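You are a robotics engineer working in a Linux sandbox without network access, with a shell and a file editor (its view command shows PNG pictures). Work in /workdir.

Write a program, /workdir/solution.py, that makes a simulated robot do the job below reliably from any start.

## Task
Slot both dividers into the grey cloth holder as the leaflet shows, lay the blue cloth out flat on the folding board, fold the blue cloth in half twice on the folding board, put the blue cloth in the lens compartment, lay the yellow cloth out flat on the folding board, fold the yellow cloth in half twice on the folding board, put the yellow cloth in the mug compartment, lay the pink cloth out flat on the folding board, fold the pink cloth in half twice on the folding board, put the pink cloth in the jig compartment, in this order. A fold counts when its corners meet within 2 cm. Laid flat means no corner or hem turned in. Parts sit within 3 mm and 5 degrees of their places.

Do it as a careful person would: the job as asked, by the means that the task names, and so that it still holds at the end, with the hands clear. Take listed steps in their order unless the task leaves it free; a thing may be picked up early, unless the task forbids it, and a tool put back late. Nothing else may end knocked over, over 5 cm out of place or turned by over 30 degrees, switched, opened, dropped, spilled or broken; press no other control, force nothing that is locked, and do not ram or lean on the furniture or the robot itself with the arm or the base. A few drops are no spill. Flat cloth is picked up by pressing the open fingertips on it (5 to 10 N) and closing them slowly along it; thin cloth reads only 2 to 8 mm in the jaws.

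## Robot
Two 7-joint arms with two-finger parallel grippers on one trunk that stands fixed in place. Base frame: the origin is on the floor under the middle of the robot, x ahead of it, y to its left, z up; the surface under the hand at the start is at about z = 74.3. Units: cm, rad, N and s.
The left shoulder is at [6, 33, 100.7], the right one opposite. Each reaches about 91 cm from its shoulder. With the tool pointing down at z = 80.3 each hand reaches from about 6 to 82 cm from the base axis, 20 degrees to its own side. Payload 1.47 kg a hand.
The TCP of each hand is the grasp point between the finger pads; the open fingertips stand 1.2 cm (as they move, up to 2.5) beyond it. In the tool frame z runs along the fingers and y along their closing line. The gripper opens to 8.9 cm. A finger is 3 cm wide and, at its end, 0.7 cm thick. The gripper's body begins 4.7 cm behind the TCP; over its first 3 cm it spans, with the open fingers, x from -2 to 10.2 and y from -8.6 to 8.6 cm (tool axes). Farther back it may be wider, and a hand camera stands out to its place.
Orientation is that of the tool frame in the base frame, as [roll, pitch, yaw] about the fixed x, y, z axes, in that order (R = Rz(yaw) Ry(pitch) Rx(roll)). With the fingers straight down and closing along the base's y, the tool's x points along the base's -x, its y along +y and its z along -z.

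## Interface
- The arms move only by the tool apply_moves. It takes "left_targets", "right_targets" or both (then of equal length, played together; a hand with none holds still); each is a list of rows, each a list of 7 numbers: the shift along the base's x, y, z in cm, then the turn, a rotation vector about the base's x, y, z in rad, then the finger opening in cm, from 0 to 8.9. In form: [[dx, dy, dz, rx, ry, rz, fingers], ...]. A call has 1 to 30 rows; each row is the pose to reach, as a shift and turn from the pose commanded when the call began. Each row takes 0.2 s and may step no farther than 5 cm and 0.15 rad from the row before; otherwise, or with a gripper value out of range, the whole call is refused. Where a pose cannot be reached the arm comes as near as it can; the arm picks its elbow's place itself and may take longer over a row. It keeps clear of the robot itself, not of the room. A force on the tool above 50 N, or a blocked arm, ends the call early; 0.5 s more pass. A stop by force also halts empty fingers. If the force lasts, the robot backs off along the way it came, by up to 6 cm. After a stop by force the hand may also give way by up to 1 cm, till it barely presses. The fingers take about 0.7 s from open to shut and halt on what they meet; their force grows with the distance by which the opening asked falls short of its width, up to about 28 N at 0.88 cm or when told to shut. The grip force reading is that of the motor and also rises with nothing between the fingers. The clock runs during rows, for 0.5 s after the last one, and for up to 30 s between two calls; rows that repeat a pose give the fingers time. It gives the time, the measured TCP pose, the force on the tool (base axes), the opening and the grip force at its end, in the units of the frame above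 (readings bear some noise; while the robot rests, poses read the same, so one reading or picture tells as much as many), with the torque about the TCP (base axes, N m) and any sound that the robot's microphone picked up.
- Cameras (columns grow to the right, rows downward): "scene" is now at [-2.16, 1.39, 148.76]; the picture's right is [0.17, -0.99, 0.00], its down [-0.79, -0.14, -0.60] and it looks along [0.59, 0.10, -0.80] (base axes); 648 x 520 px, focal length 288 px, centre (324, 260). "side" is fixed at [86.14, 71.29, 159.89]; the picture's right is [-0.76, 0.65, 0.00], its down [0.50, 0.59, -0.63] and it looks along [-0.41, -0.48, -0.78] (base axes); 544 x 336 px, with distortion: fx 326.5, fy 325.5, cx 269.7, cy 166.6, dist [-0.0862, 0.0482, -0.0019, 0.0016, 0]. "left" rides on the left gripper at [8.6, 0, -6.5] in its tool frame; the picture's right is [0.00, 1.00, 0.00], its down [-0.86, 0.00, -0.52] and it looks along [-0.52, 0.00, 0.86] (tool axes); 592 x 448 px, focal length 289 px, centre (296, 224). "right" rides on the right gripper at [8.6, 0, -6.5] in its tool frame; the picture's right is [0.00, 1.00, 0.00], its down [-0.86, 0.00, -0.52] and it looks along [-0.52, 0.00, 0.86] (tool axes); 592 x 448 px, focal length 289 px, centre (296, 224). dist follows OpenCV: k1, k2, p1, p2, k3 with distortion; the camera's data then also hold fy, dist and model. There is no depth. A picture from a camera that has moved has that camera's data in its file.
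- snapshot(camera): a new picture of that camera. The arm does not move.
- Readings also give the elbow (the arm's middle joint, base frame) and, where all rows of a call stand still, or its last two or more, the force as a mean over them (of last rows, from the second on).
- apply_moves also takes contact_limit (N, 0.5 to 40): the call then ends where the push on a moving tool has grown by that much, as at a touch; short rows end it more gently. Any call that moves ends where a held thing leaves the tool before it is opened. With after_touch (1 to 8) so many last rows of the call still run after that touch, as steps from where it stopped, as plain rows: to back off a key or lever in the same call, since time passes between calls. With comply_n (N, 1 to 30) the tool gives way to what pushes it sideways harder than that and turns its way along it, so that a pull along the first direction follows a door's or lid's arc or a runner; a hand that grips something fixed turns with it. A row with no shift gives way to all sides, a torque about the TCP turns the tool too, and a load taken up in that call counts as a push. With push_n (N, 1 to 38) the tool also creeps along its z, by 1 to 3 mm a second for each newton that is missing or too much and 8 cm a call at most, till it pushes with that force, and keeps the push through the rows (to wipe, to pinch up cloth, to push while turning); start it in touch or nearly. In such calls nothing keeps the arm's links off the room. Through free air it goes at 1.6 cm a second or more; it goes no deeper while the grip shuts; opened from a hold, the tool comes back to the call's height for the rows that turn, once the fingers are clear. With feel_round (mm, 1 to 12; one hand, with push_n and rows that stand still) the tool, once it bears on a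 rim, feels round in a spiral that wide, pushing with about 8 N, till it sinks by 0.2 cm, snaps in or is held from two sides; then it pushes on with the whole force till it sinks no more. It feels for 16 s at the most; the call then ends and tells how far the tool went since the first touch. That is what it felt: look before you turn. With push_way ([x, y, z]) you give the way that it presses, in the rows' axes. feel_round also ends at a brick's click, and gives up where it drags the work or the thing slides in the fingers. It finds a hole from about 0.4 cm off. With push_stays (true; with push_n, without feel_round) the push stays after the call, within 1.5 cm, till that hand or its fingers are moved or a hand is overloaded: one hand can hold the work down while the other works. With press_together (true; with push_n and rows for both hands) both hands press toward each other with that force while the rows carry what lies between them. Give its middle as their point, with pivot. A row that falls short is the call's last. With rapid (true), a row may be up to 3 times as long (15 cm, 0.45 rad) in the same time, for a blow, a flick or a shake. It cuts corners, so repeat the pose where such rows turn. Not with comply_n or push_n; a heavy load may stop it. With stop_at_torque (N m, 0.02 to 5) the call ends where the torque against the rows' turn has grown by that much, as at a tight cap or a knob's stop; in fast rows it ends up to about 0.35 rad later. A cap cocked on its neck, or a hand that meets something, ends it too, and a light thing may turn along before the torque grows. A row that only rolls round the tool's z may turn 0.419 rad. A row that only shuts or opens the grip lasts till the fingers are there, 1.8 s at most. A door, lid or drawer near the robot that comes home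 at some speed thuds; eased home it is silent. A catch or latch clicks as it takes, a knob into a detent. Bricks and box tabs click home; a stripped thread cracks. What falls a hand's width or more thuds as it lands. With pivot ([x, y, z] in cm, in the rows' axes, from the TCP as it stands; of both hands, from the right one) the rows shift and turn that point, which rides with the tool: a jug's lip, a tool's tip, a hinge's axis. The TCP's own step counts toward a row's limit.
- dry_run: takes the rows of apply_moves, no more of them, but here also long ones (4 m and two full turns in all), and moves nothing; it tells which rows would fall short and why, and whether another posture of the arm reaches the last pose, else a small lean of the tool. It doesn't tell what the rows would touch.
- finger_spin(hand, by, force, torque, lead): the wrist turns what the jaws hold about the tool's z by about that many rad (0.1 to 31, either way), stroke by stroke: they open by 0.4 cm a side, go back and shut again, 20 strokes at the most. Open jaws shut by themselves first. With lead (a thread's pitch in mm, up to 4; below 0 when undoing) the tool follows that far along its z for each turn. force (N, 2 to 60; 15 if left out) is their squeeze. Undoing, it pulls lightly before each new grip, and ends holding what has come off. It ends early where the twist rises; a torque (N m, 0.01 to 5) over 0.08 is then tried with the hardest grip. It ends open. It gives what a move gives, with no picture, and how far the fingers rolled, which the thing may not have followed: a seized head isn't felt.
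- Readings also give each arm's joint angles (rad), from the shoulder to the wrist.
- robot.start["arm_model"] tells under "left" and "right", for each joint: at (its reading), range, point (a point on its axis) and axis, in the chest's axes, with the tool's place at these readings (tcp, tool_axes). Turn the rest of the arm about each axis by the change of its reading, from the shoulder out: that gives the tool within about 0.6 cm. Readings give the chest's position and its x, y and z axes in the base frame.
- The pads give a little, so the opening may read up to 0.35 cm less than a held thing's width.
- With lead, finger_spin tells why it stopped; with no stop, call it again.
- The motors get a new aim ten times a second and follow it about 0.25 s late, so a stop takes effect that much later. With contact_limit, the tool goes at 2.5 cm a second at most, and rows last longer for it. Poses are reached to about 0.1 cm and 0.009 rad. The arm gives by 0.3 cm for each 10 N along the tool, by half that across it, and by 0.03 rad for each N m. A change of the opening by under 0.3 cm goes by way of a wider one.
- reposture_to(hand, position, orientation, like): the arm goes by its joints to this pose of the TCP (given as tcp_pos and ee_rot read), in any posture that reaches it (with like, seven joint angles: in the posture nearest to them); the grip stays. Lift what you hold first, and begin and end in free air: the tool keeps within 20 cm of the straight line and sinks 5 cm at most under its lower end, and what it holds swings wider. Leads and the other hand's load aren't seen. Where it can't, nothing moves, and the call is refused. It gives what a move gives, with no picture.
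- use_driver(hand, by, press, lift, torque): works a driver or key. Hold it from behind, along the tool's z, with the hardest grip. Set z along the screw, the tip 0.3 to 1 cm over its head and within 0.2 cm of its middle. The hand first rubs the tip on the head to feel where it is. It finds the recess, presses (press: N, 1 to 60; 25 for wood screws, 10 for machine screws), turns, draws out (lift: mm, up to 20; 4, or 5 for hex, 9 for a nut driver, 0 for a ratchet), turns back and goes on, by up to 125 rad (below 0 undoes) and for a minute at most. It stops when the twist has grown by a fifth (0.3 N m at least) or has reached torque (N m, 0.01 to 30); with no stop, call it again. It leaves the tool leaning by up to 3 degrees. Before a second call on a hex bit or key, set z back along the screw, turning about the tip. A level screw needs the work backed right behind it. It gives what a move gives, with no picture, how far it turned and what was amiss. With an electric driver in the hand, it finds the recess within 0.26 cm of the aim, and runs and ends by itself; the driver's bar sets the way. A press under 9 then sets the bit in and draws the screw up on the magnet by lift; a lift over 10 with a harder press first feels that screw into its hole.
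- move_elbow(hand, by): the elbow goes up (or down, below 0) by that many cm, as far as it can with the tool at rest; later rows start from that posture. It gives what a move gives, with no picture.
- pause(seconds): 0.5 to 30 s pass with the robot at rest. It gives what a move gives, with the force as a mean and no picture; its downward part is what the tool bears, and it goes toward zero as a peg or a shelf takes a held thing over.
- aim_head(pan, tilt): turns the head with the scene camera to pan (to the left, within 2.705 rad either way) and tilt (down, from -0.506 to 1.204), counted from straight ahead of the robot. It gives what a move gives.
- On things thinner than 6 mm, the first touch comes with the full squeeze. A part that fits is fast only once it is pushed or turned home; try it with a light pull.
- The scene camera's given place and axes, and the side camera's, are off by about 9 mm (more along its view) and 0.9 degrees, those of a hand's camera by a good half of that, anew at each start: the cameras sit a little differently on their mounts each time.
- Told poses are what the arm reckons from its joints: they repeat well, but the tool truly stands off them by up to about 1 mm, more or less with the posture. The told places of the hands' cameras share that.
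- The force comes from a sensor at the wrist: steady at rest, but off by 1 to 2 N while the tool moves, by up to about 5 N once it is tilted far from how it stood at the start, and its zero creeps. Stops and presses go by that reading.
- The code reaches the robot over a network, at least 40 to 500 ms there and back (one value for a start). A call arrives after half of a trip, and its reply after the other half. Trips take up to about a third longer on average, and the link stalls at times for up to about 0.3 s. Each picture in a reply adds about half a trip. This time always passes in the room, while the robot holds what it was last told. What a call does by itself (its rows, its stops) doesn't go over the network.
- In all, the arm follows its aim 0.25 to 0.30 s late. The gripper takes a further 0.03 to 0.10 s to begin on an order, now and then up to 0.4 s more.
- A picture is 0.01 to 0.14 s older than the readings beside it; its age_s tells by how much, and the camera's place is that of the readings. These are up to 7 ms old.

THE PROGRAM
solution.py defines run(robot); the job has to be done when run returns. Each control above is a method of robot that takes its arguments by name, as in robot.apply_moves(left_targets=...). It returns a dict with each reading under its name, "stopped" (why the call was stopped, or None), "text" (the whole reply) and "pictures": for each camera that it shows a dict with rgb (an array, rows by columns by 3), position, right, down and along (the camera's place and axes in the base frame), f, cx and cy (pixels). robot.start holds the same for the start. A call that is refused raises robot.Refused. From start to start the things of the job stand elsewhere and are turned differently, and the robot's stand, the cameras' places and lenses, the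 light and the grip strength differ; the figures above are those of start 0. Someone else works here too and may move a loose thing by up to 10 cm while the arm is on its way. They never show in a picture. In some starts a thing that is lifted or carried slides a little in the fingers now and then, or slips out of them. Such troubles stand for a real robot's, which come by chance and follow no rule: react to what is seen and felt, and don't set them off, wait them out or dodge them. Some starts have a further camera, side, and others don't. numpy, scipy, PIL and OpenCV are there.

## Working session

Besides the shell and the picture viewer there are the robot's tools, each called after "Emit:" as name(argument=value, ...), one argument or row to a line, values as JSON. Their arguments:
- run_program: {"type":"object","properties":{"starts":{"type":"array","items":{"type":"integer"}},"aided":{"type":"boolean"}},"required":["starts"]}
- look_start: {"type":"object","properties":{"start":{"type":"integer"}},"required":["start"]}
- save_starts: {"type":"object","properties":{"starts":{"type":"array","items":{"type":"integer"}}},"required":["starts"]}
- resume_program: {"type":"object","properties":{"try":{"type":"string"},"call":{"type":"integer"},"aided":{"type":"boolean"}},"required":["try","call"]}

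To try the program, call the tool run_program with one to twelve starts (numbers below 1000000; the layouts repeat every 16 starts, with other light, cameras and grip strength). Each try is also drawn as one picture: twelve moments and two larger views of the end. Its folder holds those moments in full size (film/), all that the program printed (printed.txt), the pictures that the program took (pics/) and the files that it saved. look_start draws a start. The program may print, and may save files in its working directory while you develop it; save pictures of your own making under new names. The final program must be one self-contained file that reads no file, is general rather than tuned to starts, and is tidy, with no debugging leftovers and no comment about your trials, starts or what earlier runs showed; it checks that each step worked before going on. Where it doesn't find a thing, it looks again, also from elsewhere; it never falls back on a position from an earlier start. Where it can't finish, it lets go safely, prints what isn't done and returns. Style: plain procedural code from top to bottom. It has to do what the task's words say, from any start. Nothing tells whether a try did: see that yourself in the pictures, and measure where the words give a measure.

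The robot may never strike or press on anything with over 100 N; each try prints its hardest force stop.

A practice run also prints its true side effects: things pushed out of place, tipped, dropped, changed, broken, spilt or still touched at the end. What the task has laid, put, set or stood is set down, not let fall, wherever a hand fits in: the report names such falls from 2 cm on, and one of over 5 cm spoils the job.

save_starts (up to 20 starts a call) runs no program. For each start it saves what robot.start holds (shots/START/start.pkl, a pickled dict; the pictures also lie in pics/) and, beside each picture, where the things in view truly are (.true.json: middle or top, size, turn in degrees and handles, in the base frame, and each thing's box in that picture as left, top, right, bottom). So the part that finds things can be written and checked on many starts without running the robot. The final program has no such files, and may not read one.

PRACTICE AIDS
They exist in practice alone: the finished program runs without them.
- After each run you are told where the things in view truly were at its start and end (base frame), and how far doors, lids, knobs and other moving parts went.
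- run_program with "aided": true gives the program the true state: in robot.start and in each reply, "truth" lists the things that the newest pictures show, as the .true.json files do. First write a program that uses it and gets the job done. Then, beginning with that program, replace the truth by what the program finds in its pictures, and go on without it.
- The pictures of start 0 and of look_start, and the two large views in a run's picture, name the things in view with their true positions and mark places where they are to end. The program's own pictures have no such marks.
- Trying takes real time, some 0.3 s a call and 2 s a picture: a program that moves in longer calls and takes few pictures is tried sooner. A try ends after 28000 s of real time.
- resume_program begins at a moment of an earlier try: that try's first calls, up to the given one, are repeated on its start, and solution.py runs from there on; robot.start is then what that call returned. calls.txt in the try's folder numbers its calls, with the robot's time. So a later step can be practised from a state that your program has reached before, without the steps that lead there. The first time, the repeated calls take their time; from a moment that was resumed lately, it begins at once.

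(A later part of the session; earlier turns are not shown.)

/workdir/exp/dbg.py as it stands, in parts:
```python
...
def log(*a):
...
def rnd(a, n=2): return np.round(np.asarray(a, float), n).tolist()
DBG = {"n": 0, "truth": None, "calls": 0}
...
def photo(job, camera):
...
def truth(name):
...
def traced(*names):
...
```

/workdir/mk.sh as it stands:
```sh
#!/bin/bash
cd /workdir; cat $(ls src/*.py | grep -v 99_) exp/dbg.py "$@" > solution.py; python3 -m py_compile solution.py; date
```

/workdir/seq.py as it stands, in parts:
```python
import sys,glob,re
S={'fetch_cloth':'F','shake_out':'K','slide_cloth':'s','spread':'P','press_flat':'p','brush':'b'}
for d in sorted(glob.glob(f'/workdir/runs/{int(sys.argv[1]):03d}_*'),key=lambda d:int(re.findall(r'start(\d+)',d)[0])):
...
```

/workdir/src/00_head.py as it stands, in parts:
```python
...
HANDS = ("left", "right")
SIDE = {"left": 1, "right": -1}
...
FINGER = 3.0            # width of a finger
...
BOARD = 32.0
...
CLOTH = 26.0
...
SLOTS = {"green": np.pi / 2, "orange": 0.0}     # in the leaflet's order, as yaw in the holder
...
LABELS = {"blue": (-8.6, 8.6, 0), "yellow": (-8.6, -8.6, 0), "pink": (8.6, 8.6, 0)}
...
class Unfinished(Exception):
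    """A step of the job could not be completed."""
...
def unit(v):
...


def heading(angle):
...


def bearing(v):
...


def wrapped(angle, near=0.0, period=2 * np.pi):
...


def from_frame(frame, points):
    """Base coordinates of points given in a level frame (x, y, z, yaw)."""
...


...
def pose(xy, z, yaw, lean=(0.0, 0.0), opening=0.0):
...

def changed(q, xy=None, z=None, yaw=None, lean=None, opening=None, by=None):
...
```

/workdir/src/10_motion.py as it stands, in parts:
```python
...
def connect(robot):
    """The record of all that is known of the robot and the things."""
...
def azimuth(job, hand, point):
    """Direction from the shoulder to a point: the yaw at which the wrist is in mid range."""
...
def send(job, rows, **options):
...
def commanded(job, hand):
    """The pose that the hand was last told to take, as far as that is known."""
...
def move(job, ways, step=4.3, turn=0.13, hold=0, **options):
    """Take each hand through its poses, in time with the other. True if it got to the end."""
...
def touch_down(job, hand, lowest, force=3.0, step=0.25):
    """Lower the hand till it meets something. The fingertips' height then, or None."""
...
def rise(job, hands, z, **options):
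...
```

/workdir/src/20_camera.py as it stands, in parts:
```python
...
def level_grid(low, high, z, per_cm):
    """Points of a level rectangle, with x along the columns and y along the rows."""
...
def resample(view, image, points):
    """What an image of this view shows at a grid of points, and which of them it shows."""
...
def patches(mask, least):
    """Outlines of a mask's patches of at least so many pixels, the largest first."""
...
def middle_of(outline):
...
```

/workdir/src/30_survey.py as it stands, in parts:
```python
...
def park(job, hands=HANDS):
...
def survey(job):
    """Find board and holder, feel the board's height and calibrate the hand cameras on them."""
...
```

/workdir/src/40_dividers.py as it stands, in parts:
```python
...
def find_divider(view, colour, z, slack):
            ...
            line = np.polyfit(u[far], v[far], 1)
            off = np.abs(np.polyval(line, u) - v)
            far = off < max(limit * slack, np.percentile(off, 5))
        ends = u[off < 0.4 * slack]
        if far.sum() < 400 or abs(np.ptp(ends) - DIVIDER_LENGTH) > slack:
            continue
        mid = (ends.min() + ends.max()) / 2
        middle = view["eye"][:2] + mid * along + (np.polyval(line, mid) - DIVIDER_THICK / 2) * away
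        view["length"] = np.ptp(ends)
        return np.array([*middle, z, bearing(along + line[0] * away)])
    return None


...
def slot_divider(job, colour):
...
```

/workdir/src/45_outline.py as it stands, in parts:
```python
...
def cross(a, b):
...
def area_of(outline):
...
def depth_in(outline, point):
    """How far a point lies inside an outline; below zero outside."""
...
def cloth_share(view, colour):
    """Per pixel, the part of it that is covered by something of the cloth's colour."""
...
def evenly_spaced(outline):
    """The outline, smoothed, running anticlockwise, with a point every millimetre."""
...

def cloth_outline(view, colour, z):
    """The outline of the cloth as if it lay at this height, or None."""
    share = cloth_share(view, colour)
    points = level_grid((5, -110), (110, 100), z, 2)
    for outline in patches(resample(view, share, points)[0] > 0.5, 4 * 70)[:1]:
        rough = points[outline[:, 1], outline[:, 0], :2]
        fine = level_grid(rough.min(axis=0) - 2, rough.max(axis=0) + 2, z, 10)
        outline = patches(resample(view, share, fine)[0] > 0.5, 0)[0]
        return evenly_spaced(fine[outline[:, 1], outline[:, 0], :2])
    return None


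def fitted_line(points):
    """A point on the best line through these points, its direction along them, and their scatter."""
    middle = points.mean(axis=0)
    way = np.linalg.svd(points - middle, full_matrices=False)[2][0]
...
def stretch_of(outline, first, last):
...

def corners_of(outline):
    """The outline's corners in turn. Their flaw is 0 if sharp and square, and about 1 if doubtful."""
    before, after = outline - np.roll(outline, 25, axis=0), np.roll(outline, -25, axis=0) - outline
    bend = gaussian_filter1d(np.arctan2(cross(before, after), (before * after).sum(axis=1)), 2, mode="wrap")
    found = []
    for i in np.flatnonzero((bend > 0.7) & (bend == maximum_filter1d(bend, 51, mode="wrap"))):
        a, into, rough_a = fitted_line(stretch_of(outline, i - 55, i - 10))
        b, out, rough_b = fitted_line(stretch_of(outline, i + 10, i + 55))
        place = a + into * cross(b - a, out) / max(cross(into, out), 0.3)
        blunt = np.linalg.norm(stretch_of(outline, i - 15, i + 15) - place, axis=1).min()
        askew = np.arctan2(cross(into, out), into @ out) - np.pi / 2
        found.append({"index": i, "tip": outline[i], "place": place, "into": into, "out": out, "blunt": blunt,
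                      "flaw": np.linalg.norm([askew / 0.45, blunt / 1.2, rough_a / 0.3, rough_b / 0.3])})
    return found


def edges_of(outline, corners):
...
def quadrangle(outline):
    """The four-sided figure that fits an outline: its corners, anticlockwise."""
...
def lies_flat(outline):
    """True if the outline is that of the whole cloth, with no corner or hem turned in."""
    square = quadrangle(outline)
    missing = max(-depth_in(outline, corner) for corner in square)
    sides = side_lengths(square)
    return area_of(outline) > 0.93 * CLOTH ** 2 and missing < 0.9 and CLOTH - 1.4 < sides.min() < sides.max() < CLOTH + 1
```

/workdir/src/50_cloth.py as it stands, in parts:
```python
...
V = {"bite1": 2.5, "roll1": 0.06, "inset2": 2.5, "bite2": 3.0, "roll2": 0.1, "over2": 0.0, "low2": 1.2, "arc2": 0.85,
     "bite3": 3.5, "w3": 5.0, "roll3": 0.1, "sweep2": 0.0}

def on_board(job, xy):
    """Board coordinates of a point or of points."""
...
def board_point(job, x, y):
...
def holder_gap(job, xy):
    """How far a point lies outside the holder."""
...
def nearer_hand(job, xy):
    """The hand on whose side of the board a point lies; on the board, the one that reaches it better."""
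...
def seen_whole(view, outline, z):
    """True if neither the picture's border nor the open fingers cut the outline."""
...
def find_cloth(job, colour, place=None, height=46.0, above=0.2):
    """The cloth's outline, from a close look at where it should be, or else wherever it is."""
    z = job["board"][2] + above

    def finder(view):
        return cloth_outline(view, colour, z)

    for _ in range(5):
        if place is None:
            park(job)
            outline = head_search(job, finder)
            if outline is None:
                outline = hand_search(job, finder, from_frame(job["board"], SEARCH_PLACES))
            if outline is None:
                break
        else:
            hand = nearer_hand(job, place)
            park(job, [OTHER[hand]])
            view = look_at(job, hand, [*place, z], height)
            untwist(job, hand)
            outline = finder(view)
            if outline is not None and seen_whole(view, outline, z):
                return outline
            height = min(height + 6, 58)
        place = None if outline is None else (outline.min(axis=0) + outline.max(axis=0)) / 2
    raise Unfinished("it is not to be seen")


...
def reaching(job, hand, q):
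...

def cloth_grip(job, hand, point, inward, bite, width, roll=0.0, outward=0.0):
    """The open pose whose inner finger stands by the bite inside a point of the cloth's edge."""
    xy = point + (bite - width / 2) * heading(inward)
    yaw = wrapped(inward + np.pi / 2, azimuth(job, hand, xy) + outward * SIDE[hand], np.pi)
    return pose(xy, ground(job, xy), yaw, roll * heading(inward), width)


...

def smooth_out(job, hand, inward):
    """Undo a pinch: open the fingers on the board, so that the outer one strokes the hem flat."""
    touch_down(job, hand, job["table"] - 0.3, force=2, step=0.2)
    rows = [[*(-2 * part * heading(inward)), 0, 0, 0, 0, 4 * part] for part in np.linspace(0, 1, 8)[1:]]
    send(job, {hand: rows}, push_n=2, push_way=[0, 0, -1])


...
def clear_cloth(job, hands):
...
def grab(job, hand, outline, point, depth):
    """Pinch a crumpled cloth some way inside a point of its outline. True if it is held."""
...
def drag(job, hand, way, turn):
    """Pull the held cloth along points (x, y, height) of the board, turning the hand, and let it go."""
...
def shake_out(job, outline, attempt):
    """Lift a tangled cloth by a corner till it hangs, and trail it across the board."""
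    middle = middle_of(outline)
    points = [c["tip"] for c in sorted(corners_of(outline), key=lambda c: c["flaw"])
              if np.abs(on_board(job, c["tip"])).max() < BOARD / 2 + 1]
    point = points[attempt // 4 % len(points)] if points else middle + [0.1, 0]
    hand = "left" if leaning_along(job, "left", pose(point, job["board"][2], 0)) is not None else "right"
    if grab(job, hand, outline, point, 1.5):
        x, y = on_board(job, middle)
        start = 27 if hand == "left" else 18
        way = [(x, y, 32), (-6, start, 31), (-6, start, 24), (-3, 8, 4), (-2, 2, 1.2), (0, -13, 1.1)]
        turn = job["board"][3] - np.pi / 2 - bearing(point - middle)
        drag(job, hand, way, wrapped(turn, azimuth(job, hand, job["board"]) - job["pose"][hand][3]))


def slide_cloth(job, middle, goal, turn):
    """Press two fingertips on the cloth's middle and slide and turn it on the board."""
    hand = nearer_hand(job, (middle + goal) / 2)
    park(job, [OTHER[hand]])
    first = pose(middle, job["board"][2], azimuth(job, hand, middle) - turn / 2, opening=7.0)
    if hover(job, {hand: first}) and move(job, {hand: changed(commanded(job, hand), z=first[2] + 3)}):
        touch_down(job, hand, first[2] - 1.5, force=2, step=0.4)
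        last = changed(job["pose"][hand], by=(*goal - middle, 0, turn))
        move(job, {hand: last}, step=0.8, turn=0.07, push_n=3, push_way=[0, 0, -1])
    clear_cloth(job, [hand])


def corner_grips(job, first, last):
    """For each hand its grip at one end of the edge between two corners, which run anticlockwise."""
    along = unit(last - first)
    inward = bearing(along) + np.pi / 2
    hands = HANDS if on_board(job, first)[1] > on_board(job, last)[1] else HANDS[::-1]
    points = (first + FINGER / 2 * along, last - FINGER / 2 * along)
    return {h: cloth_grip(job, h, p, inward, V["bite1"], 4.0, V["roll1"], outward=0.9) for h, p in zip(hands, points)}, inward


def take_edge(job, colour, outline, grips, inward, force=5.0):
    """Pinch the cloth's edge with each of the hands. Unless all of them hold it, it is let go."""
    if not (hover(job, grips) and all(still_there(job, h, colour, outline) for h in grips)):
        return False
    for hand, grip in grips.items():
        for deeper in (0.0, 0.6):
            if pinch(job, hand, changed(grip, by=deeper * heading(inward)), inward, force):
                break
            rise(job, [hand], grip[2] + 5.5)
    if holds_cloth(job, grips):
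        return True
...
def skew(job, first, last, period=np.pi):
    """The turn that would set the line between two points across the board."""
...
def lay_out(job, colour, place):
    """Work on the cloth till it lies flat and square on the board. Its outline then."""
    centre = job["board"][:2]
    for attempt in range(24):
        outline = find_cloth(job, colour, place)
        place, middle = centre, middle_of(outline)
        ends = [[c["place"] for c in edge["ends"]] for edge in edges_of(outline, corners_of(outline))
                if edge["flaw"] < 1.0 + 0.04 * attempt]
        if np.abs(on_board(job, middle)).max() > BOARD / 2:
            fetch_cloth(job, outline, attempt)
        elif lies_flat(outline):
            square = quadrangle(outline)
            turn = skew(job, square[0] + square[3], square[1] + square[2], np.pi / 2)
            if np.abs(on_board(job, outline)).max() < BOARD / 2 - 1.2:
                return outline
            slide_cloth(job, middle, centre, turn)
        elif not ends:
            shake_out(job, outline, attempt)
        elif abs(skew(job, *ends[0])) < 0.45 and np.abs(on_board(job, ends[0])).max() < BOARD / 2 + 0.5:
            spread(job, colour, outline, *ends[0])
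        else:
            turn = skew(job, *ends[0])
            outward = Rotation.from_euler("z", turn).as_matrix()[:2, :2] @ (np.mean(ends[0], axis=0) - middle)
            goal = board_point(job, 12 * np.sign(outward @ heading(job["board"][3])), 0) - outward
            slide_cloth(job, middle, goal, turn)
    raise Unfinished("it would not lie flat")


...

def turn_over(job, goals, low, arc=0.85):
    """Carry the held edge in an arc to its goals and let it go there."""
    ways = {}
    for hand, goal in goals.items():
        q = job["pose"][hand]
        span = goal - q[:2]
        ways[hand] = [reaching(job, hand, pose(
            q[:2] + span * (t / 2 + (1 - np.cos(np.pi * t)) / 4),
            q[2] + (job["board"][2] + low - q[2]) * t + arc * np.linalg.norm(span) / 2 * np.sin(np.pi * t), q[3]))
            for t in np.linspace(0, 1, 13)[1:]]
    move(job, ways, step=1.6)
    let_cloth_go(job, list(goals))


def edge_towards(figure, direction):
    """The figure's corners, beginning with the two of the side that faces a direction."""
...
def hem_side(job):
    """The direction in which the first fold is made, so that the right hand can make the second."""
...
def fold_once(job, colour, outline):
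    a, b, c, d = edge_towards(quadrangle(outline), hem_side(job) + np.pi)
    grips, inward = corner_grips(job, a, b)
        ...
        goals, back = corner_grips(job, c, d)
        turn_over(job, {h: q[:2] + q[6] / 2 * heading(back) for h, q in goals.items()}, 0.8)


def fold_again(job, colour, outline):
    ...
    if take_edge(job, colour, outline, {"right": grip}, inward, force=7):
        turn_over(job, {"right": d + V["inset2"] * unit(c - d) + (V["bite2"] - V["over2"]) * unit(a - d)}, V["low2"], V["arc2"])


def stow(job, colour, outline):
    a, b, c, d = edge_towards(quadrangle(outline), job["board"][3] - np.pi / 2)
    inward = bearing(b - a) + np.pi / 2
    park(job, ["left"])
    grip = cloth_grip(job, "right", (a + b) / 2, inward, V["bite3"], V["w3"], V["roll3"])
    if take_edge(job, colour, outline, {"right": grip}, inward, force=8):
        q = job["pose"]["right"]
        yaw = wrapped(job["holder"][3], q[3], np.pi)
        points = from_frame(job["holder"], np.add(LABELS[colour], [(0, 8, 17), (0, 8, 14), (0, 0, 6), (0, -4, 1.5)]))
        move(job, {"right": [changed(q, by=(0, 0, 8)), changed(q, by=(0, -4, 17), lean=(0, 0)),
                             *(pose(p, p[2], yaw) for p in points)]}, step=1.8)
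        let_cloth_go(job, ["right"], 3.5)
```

View /workdir/view/a.png

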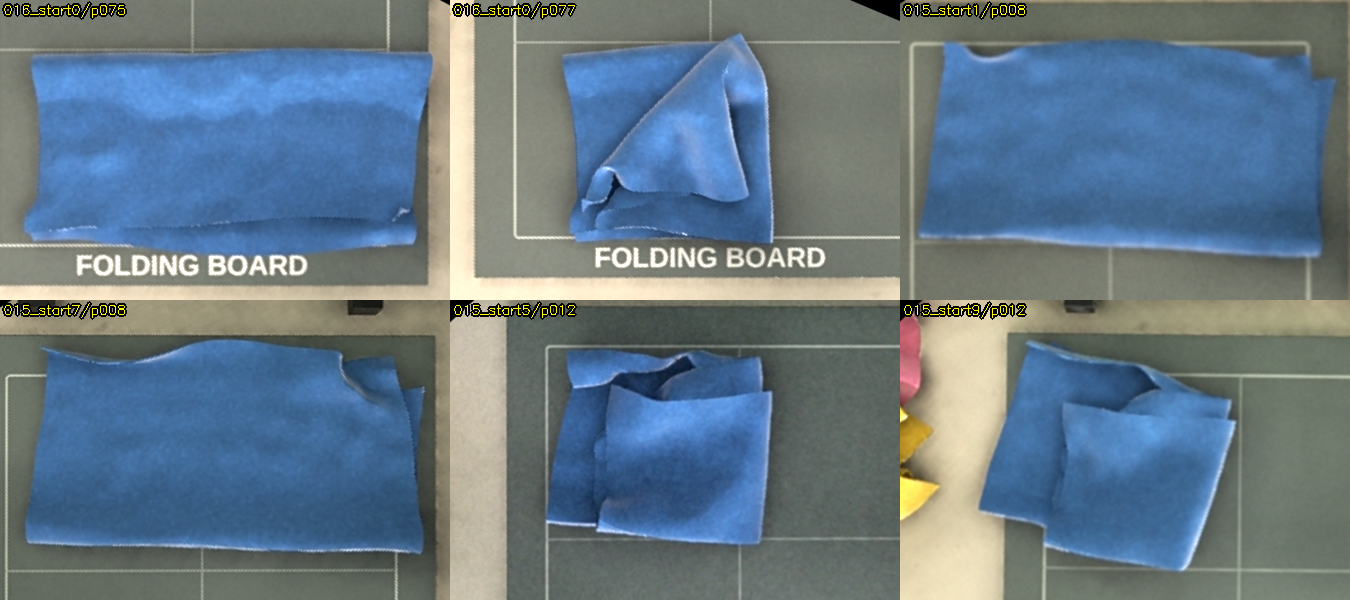

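```bash
cd /workdir && python3 - <<'EOF'
import re
def sub(path, name, new):
    s=open(path).read()
    m=re.search(r'^def '+name+r'\(.*?(?=^def |^# -----|\Z)', s, re.S|re.M)
    assert m, name
    open(path,'w').write(s[:m.start()]+(new.strip('\n')+'\n\n\n' if new.strip() else '')+s[m.end():])
open('ed.py','w').write('''import re,glob
def sub(name, new):
    for path in glob.glob('/workdir/src/*.py'):
        s=open(path).read()
        m=re.search(r'^def '+name+r'\\(.*?(?=^def |^# -----|\\Z)', s, re.S|re.M)
        if m:
            open(path,'w').write(s[:m.start()]+(new.strip('\\n')+'\\n\\n\\n' if new.strip() else '')+s[m.end():]); return
    raise KeyError(name)
def rep(old, new):
    hits=[p for p in glob.glob('/workdir/src/*.py') for _ in range(open(p).read().count(old))]
    assert len(hits)==1,(old,hits)
    s=open(hits[0]).read(); open(hits[0],'w').write(s.replace(old,new))
''')
EOF
python3 - <<'EOF'
import sys; sys.path.insert(0,'/workdir')
from ed import *
sub('cloth_outline','''
def cloth_outline(view, colour, z):
    """The outline of the cloth as if it lay at this height, or None. Labels and table legs are too slim for it."""
    share = cloth_share(view, colour)
    points = level_grid((5, -110), (110, 100), z, 2)
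    covered = (resample(view, share, points)[0] > 0.5).astype(np.uint8)
    depth = cv2.distanceTransform(covered, cv2.DIST_L2, 5) / 2
    if depth.max() < 3.3:
        return None
    parts = cv2.connectedComponents(covered)[1]
    rough = points[(parts == parts.flat[depth.argmax()]) & (depth > 2.2), :2]
    fine = level_grid(rough.min(axis=0) - 8, rough.max(axis=0) + 8, z, 10)
    outline = patches(resample(view, share, fine)[0] > 0.5, 0)[0]
    return evenly_spaced(fine[outline[:, 1], outline[:, 0], :2])
''')
sub('corners_of','''
def corners_of(outline):
    """The outline's corners in turn. Their flaw is 0 if sharp and square, and about 1 if doubtful."""
    before, after = outline - np.roll(outline, 25, axis=0), np.roll(outline, -25, axis=0) - outline
    bend = gaussian_filter1d(np.arctan2(cross(before, after), (before * after).sum(axis=1)), 2, mode="wrap")
    found = []
    for i in np.flatnonzero((bend > 0.5) & (bend == maximum_filter1d(bend, 51, mode="wrap"))):
        a, into, rough_a = fitted_line(stretch_of(outline, i - 55, i - 10))
        b, out, rough_b = fitted_line(stretch_of(outline, i + 10, i + 55))
        place = a + into * cross(b - a, out) / max(cross(into, out), 0.3)
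        blunt = np.linalg.norm(stretch_of(outline, i - 15, i + 15) - place, axis=1).min()
        askew = np.arctan2(cross(into, out), into @ out) - np.pi / 2
        flaw = np.linalg.norm([askew / 0.6, blunt / 1.2, rough_a / 0.35, rough_b / 0.35])
        found.append({"index": i, "place": place if blunt < 0.7 else outline[i], "flaw": min(flaw, 1.5)})
    return found
''')
sub('edges_of','''
def edges_of(outline):
    """The long stretches between two corners, with a flaw that is low for a whole edge of the cloth."""
    found = []
    for first, last in itertools.permutations(corners_of(outline), 2):
        chord = last["place"] - first["place"]
        between = stretch_of(outline, first["index"], last["index"])
        bulge = np.abs(cross(between - first["place"], unit(chord))).max()
        spare = np.linalg.norm(chord) - CLOTH
        misfit = spare / 1.5 if spare > 0 else min(-spare / 5, 0.7 - spare / 15)
        if -13 < spare and bulge < 6:
            found.append({"ends": (first["place"], last["place"]),
                          "length": min(max(len(between) / 10, CLOTH + spare), CLOTH + spare + 2, CLOTH),
                          "flaw": np.linalg.norm([first["flaw"], last["flaw"], bulge / 3, misfit])})
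    return found
''')
rep('area_of(outline) > 0.93 * CLOTH ** 2 and missing < 0.9 and CLOTH - 1.4 < sides.min() < sides.max() < CLOTH + 1',
    'area_of(outline) > 0.9 * CLOTH ** 2 and missing < 1.1 and CLOTH - 2.3 < sides.min() < sides.max() < CLOTH + 1')
rep('"bite3": 3.5, "w3": 5.0, "roll3": 0.1, "sweep2": 0.0}','"stow": 0, "pin": 1, "iron": 1, "tries": 8}')
rep('''            if outline is not None and seen_whole(view, outline, z):
''','''            if outline is not None and seen_whole(view, outline, z):
                others = (cloth_outline(view, other, z) for other in LABELS if other != colour)
                job["others"] = [other for other in others if other is not None]
''')
sub('smooth_out','''
def open_on_cloth(job, hand, inward, opening=4.0, roll=0.0):
    """Pin the cloth down with the inner finger while the outer one opens away from it."""
    q = commanded(job, hand)
    move(job, {hand: changed(q, lean=q[4:6] - roll * heading(inward))})
    touch_down(job, hand, job["table"] - 0.3, force=2, step=0.25)
    rows = [[*(-part / 2 * heading(inward)), 0, 0, 0, 0, part] for part in np.linspace(0, opening, 8)[1:]]
    for row in rows:
        row[2] = roll * row[6] / 2
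    send(job, {hand: rows}, push_n=2, push_way=[0, 0, -1])


def iron(job, hand, point, inward, inside=4.0, layers=1):
    """Stroke the hem at a point of the edge flat, from the inside out."""
    q = job["pose"][hand]
    over = reaching(job, hand, pose(point + inside * heading(inward), job["board"][2] + 4.5, wrapped(inward + np.pi / 2, q[3], np.pi)))
    move(job, {hand: [changed(q, z=max(q[2], over[2])), over]}, step=2, hold=2)
    move(job, {hand: changed(over, z=job["board"][2] + 1 + 0.3 * layers)}, step=1)
    open_on_cloth(job, hand, inward, inside + 1, 0.04)
''')
rep('move(job, {hand: changed(q, lean=q[4:6] - roll * heading(inward))})','move(job, {hand: changed(q, lean=q[4:6] - roll * heading(inward))})')
sub('fetch_cloth','''
def apart_from_others(job, point):
    """How far a point is from the other cloths, including what may be hidden of them."""
    return min((-depth_in(cv2.convexHull(o.astype(np.float32)), point) for o in job["others"]), default=99.0)


def leading_point(job, outline, towards, attempt):
    """A point of the outline by which to pull the cloth that way: a corner if there is one, away from other cloths."""
    middle = middle_of(outline)
    choice = [(c["place"], c["flaw"]) for c in corners_of(outline)] + [(point, 1.7) for point in outline[::25]]
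    costs = [flaw - 2.5 * unit(point - middle) @ unit(towards) + max(9 - apart_from_others(job, point), 0) / 2
             for point, flaw in choice]
    return choice[np.argsort(costs)[attempt // 2 % 3]][0]


def fetch_cloth(job, outline, attempt):
    """Drag a cloth from the table on to the board, which also pulls it open."""
    middle = middle_of(outline)
    hand = nearer_hand(job, middle)
    side = SIDE[hand]
    point = leading_point(job, outline, heading(job["board"][3] - side * 2.0), attempt)
    if grab(job, hand, outline, point, 2.0 + 1.5 * (attempt % 2)):
        x, y = on_board(job, job["pose"][hand])
        way = [(x, y - side, 1.2), (min(x, 6), min(y * side - 3, 18) * side, 1.2), (7, 10 * side, 1.2),
               (7, 4 * side, 1.2), (-1, -5 * side, 1.2), (-8, -12 * side, 1.1)]
        drag(job, hand, way, wrapped(job["board"][3] - side * 2.36 - bearing(point - middle)))
''')
sub('shake_out','''
def pull_open(job, outline, attempt):
    """Draw the top layer of a folded or bunched cloth over to the far side of the board."""
    middle = middle_of(outline)
    point = leading_point(job, outline, middle - job["board"][:2] + heading(2.4 * attempt), 0)
    hand = nearer_hand(job, job["board"])
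    if grab(job, hand, outline, point, 3.0):
        start = on_board(job, job["pose"][hand])
        end = -12 * start / np.abs(start).max()
        drag(job, hand, [(*start * 0.8, 5), (0, 0, 11), (*end * 0.7, 5), (*end, 1.2)], 0)
''')
rep('''    first = pose(middle, job["board"][2], azimuth(job, hand, middle) - turn / 2, opening=7.0)''',
    '''    turn += np.clip(turn, -0.3, 0.3)
    first = pose(middle, job["board"][2], azimuth(job, hand, middle) - turn / 2, opening=7.0)''')
sub('corner_grips','''
def corner_grips(job, first, last):
    """For each hand its grip at one end of the edge between two corners, which run anticlockwise."""
    along = unit(last - first)
    inward = bearing(along) + np.pi / 2
    hands = HANDS if on_board(job, first)[1] > on_board(job, last)[1] else HANDS[::-1]
    points = (first + FINGER / 2 * along, last - FINGER / 2 * along)
    grips = {h: cloth_grip(job, h, p, inward, V["bite1"], 4.0, V["roll1"]) for h, p in zip(hands, points)}
    twists = {}
    for hand, grip in grips.items():
        across = job["board"][3] + SIDE[hand] * np.pi / 2
        grip[3] = wrapped(grip[3], across, np.pi)
        twists[hand] = max(abs(grip[3] - azimuth(job, hand, grip)),
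                           abs(across - azimuth(job, hand, board_point(job, -12, 12 * SIDE[hand]))))
    worst = max(twists, key=twists.get)
    if twists[worst] > 2.75:        # that hand's camera faces the other hand instead
        grips[worst][3] -= SIDE[worst] * np.pi
    return grips, inward
''')
rep('def cloth_grip(job, hand, point, inward, bite, width, roll=0.0, outward=0.0):','def cloth_grip(job, hand, point, inward, bite, width, roll=0.0):')
rep('azimuth(job, hand, xy) + outward * SIDE[hand], np.pi)','azimuth(job, hand, xy), np.pi)')
rep('''            smooth_out(job, hand, inward)
''','''            open_on_cloth(job, hand, inward)
''')
sub('spread','''
def spread(job, colour, outline, edge):
    """Lift the cloth by the two corners of an edge till it hangs, and draw it out flat over the board."""
    grips, inward = corner_grips(job, *edge["ends"])
    if not take_edge(job, colour, outline, grips, inward):
        return
    turn = wrapped(job["board"][3] - inward, 0, np.pi)
    ahead = np.sign(np.cos(inward - job["board"][3]))
    course = [(6, 27), (16, 27), (16, 24), (8, 17), (-5, 5), (V["bite1"] - CLOTH / 2, 0.9)]
    ways = {}
    for hand in HANDS:
        q = job["pose"][hand]
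        points = from_frame(job["board"], [(ahead * x, SIDE[hand] * (edge["length"] - FINGER) / 2, z) for x, z in course])
        way = [changed(q, by=(*6 * heading(inward), 12)), *(pose(p, p[2], q[3] + turn) for p in points)]
        ways[hand] = [reaching(job, hand, p) for p in way]
    if not move(job, ways, step=2.2):
        move(job, {h: ways[h][-2:] for h in HANDS}, step=2.2)
    for hand in HANDS:
        open_on_cloth(job, hand, inward + turn)
    rise(job, HANDS, job["board"][2] + 4.5, step=1.5)
    mark(job, colour, "laid")
    if V["iron"]:
        for hand in HANDS:
            iron(job, hand, ways[hand][-1][:2] - V["bite1"] * heading(inward + turn), inward + turn)
    clear_cloth(job, HANDS)
''')
sub('lay_out','''
def in_both_hands_reach(job, edge):
    corners = on_board(job, edge["ends"])
    return (abs(skew(job, *edge["ends"])) < 0.65 and np.abs(corners[:, 0]).max() < BOARD / 2 + 1
            and min(apart_from_others(job, corner) for corner in edge["ends"]) > 2
            and min(holder_gap(job, corner) for corner in edge["ends"]) > 3)


def facing(job, edge):
    """1 for an edge on the far side of the cloth, -1 for one on its near side."""
    return np.sin(bearing(edge["ends"][1] - edge["ends"][0]) - job["board"][3])


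def lay_out(job, colour, place):
    """Work on the cloth till it lies flat and square on the board. Its outline then."""
    centre = job["board"][:2]
    held = 0
    for attempt in range(V["tries"]):
        outline = find_cloth(job, colour, place)
        place, middle = centre, middle_of(outline)
        edge = min(edges_of(outline), default=None, key=lambda e: (
            e["flaw"] + 0.3 * (not in_both_hands_reach(job, e)) + 0.5 * max(held * facing(job, e), 0)))
        if np.abs(on_board(job, middle)).max() > BOARD / 2:
            fetch_cloth(job, outline, attempt)
        elif lies_flat(outline):
            square = quadrangle(outline)
            if np.abs(on_board(job, outline)).max() < BOARD / 2:
                return outline
            slide_cloth(job, middle, centre, skew(job, square[0] + square[3], square[1] + square[2], np.pi / 2))
        elif edge is None:
            pull_open(job, outline, attempt)
        elif in_both_hands_reach(job, edge):
            spread(job, colour, outline, edge)
            held = np.sign(facing(job, edge))
        else:
            turn, held = skew(job, *edge["ends"]), 0
            outward = Rotation.from_euler("z", turn).as_matrix()[:2, :2] @ (np.mean(edge["ends"], axis=0) - middle)
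            slide_cloth(job, middle, board_point(job, 11 * np.sign(facing(job, edge)), 0) - outward, turn)
    raise Unfinished("it would not lie flat")
''')
sub('turn_over','''
def turn_over(job, colour, goals, low, arc=0.85):
    """Carry the held edge in an arc to its goals and let it go there."""
    ways = {}
    for hand, goal in goals.items():
        q = job["pose"][hand]
        span = goal - q[:2]
        ways[hand] = [reaching(job, hand, pose(
            q[:2] + span * (t / 2 + (1 - np.cos(np.pi * t)) / 4),
            q[2] + (job["board"][2] + low - q[2]) * t + arc * np.linalg.norm(span) / 2 * np.sin(np.pi * t), q[3]))
            for t in np.linspace(0, 1, 13)[1:]]
    mark(job, colour, "pinched")
    move(job, ways, step=1.6)
    mark(job, colour, "held")
    if V["pin"]:
        for hand in goals:
            open_on_cloth(job, hand, wrapped(job["pose"][hand][3] + np.pi / 2, bearing(-span), np.pi), 4.5, 0.12)
    else:
        move(job, {h: changed(commanded(job, h), opening=4.5) for h in goals}, hold=3)
    rise(job, list(goals), job["board"][2] + 4.5, step=1.5)
    mark(job, colour, "opened")
    if V["iron"]:
        for hand, goal in goals.items():
            iron(job, hand, goal + 2.7 * unit(span), wrapped(job["pose"][hand][3] + np.pi / 2, bearing(-span), np.pi), 4.5, 4)
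    clear_cloth(job, list(goals))
''')
rep('turn_over(job, {h: q[:2]','turn_over(job, colour, {h: q[:2]')
rep('turn_over(job, {"right"','turn_over(job, colour, {"right"')
sub('stow','''
def stow(job, colour, outline):
    square = a, b, c, d = edge_towards(quadrangle(outline), job["board"][3] - np.pi / 2)
    if (a - b) @ heading(hem_side(job)) < 0:
        a, b, c, d = b, a, d, c
    middle = square.mean(axis=0)
    point, bite, width, roll = [((a + b) / 2, 3.5, 5, 0.1), ((b + c) / 2, 3.5, 5, 0.12), (b, 4.5, 6, 0.1), (d, 4, 5.5, 0.12)][V["stow"]]
    inward = bearing(middle - point)
    park(job, ["left"])
    grip = cloth_grip(job, "right", point, inward, bite, width, roll)
    if take_edge(job, colour, outline, {"right": grip}, inward, force=8):
        mark(job, colour, "pinched")
        q = job["pose"]["right"]
        reach = 2 * np.linalg.norm(middle - point) - bite
        end = from_frame(job["holder"], LABELS[colour]) + np.append(q[:2] - middle, 0)
        course = [(reach + 1, reach + 6), (reach + 1, reach + 1.5), (reach / 2, reach / 2 + 0.5), (0, 1.3)]
        move(job, {"right": [changed(q, by=(*2 * heading(inward), 6)), changed(q, by=(*3 * heading(inward), reach + 6), lean=(0, 0)),
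                             *(pose(end[:2] + x * heading(inward), end[2] + z, q[3]) for x, z in course)]}, step=1.8)
        mark(job, colour, "held")
        open_on_cloth(job, "right", inward, 2.2, 0.05)
        clear_cloth(job, ["right"])
''')
rep('''    rows = [[*(-part / 2 * heading(inward)), 0, 0, 0, 0, part] for part in np.linspace(0, opening, 8)[1:]]
    for row in rows:
        row[2] = roll * row[6] / 2
''','''    rows = [[*(-part / 2 * heading(inward)), roll * part / 2, 0, 0, 0, part] for part in np.linspace(0, opening, 8)[1:]]
''')
rep('''        view["length"] = np.ptp(ends)
''','')
EOF
cat > exp/c3.py <<'EOF'
import os, json
START = int(os.getcwd().split("start")[-1].split("_")[0]) if "start" in os.getcwd() else 0
def mark(job, c, tag):
    t = truth(c + " cloth")
    if t is None: return
    with open("marks.jsonl", "a") as f:
        f.write(json.dumps(dict(start=START, c=c, stage=DBG.get("stage"), tag=tag, K=rnd(np.array(t["own_corners"]) - job["board"][:3]), open=t["lies_open"], top=round(t["top_z"] - 74.3, 1),
            hands={h: rnd(job["pose"][h][:3] - job["board"][:3]) + [job["reply"][h + "_opening"]] for h in HANDS}, V=V, t=job["reply"]["time"], hem=float(np.cos(hem_side(job))))) + "\n")
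def snap(job, hands, tag):
    old = DBG.get("tag"); DBG["tag"] = "z " + tag
    for h in hands: photo(job, h)
    DBG["tag"] = old
def stage(name, c):
    DBG["stage"] = name; DBG["tag"] = name + " " + c
EOF
cat > exp/e10.py <<'EOF'
traced("fetch_cloth", "pull_open", "slide_cloth", "spread", "take_edge", "still_there", "grab")
def run(robot):
    job = connect(robot); survey(job); b = job["board"]; DBG["joints"] = 1
    try:
        for c in SLOTS: slot_divider(job, c)
    except Unfinished as e: log("@FAIL", c, e)
    for n, c in enumerate(LABELS):
        k = START % 12
        V.update([dict(inset2=6.5), dict(inset2=5.0), dict(inset2=4.0)][(k + n) % 3], pin=int((k // 3 + n) % 4 > 0), stow=(k + n) % 4)
        log("@" + c, job["reply"]["time"])
        try:
            stage("L", c); o = lay_out(job, c, None); mark(job, c, "end")
            stage("F1", c); fold_once(job, c, o)
            o = find_cloth(job, c, b[:2] + 6.5 * heading(hem_side(job)), 36, 0.5); mark(job, c, "end")
            stage("F2", c); fold_again(job, c, o)
            o = find_cloth(job, c, middle_of(o) + [0, 6.5], 30, 0.8); mark(job, c, "end")
            stage("S", c); stow(job, c, o)
            o = find_cloth(job, c, from_frame(job["holder"], LABELS[c])[:2], 30, 0.8); mark(job, c, "end")
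            if holder_gap(job, middle_of(o)) > 0: break
        except Unfinished as e: log("@FAIL", e); break
EOF
./mk.sh exp/c3.py exp/e10.py
```

```text
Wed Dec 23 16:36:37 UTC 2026
```

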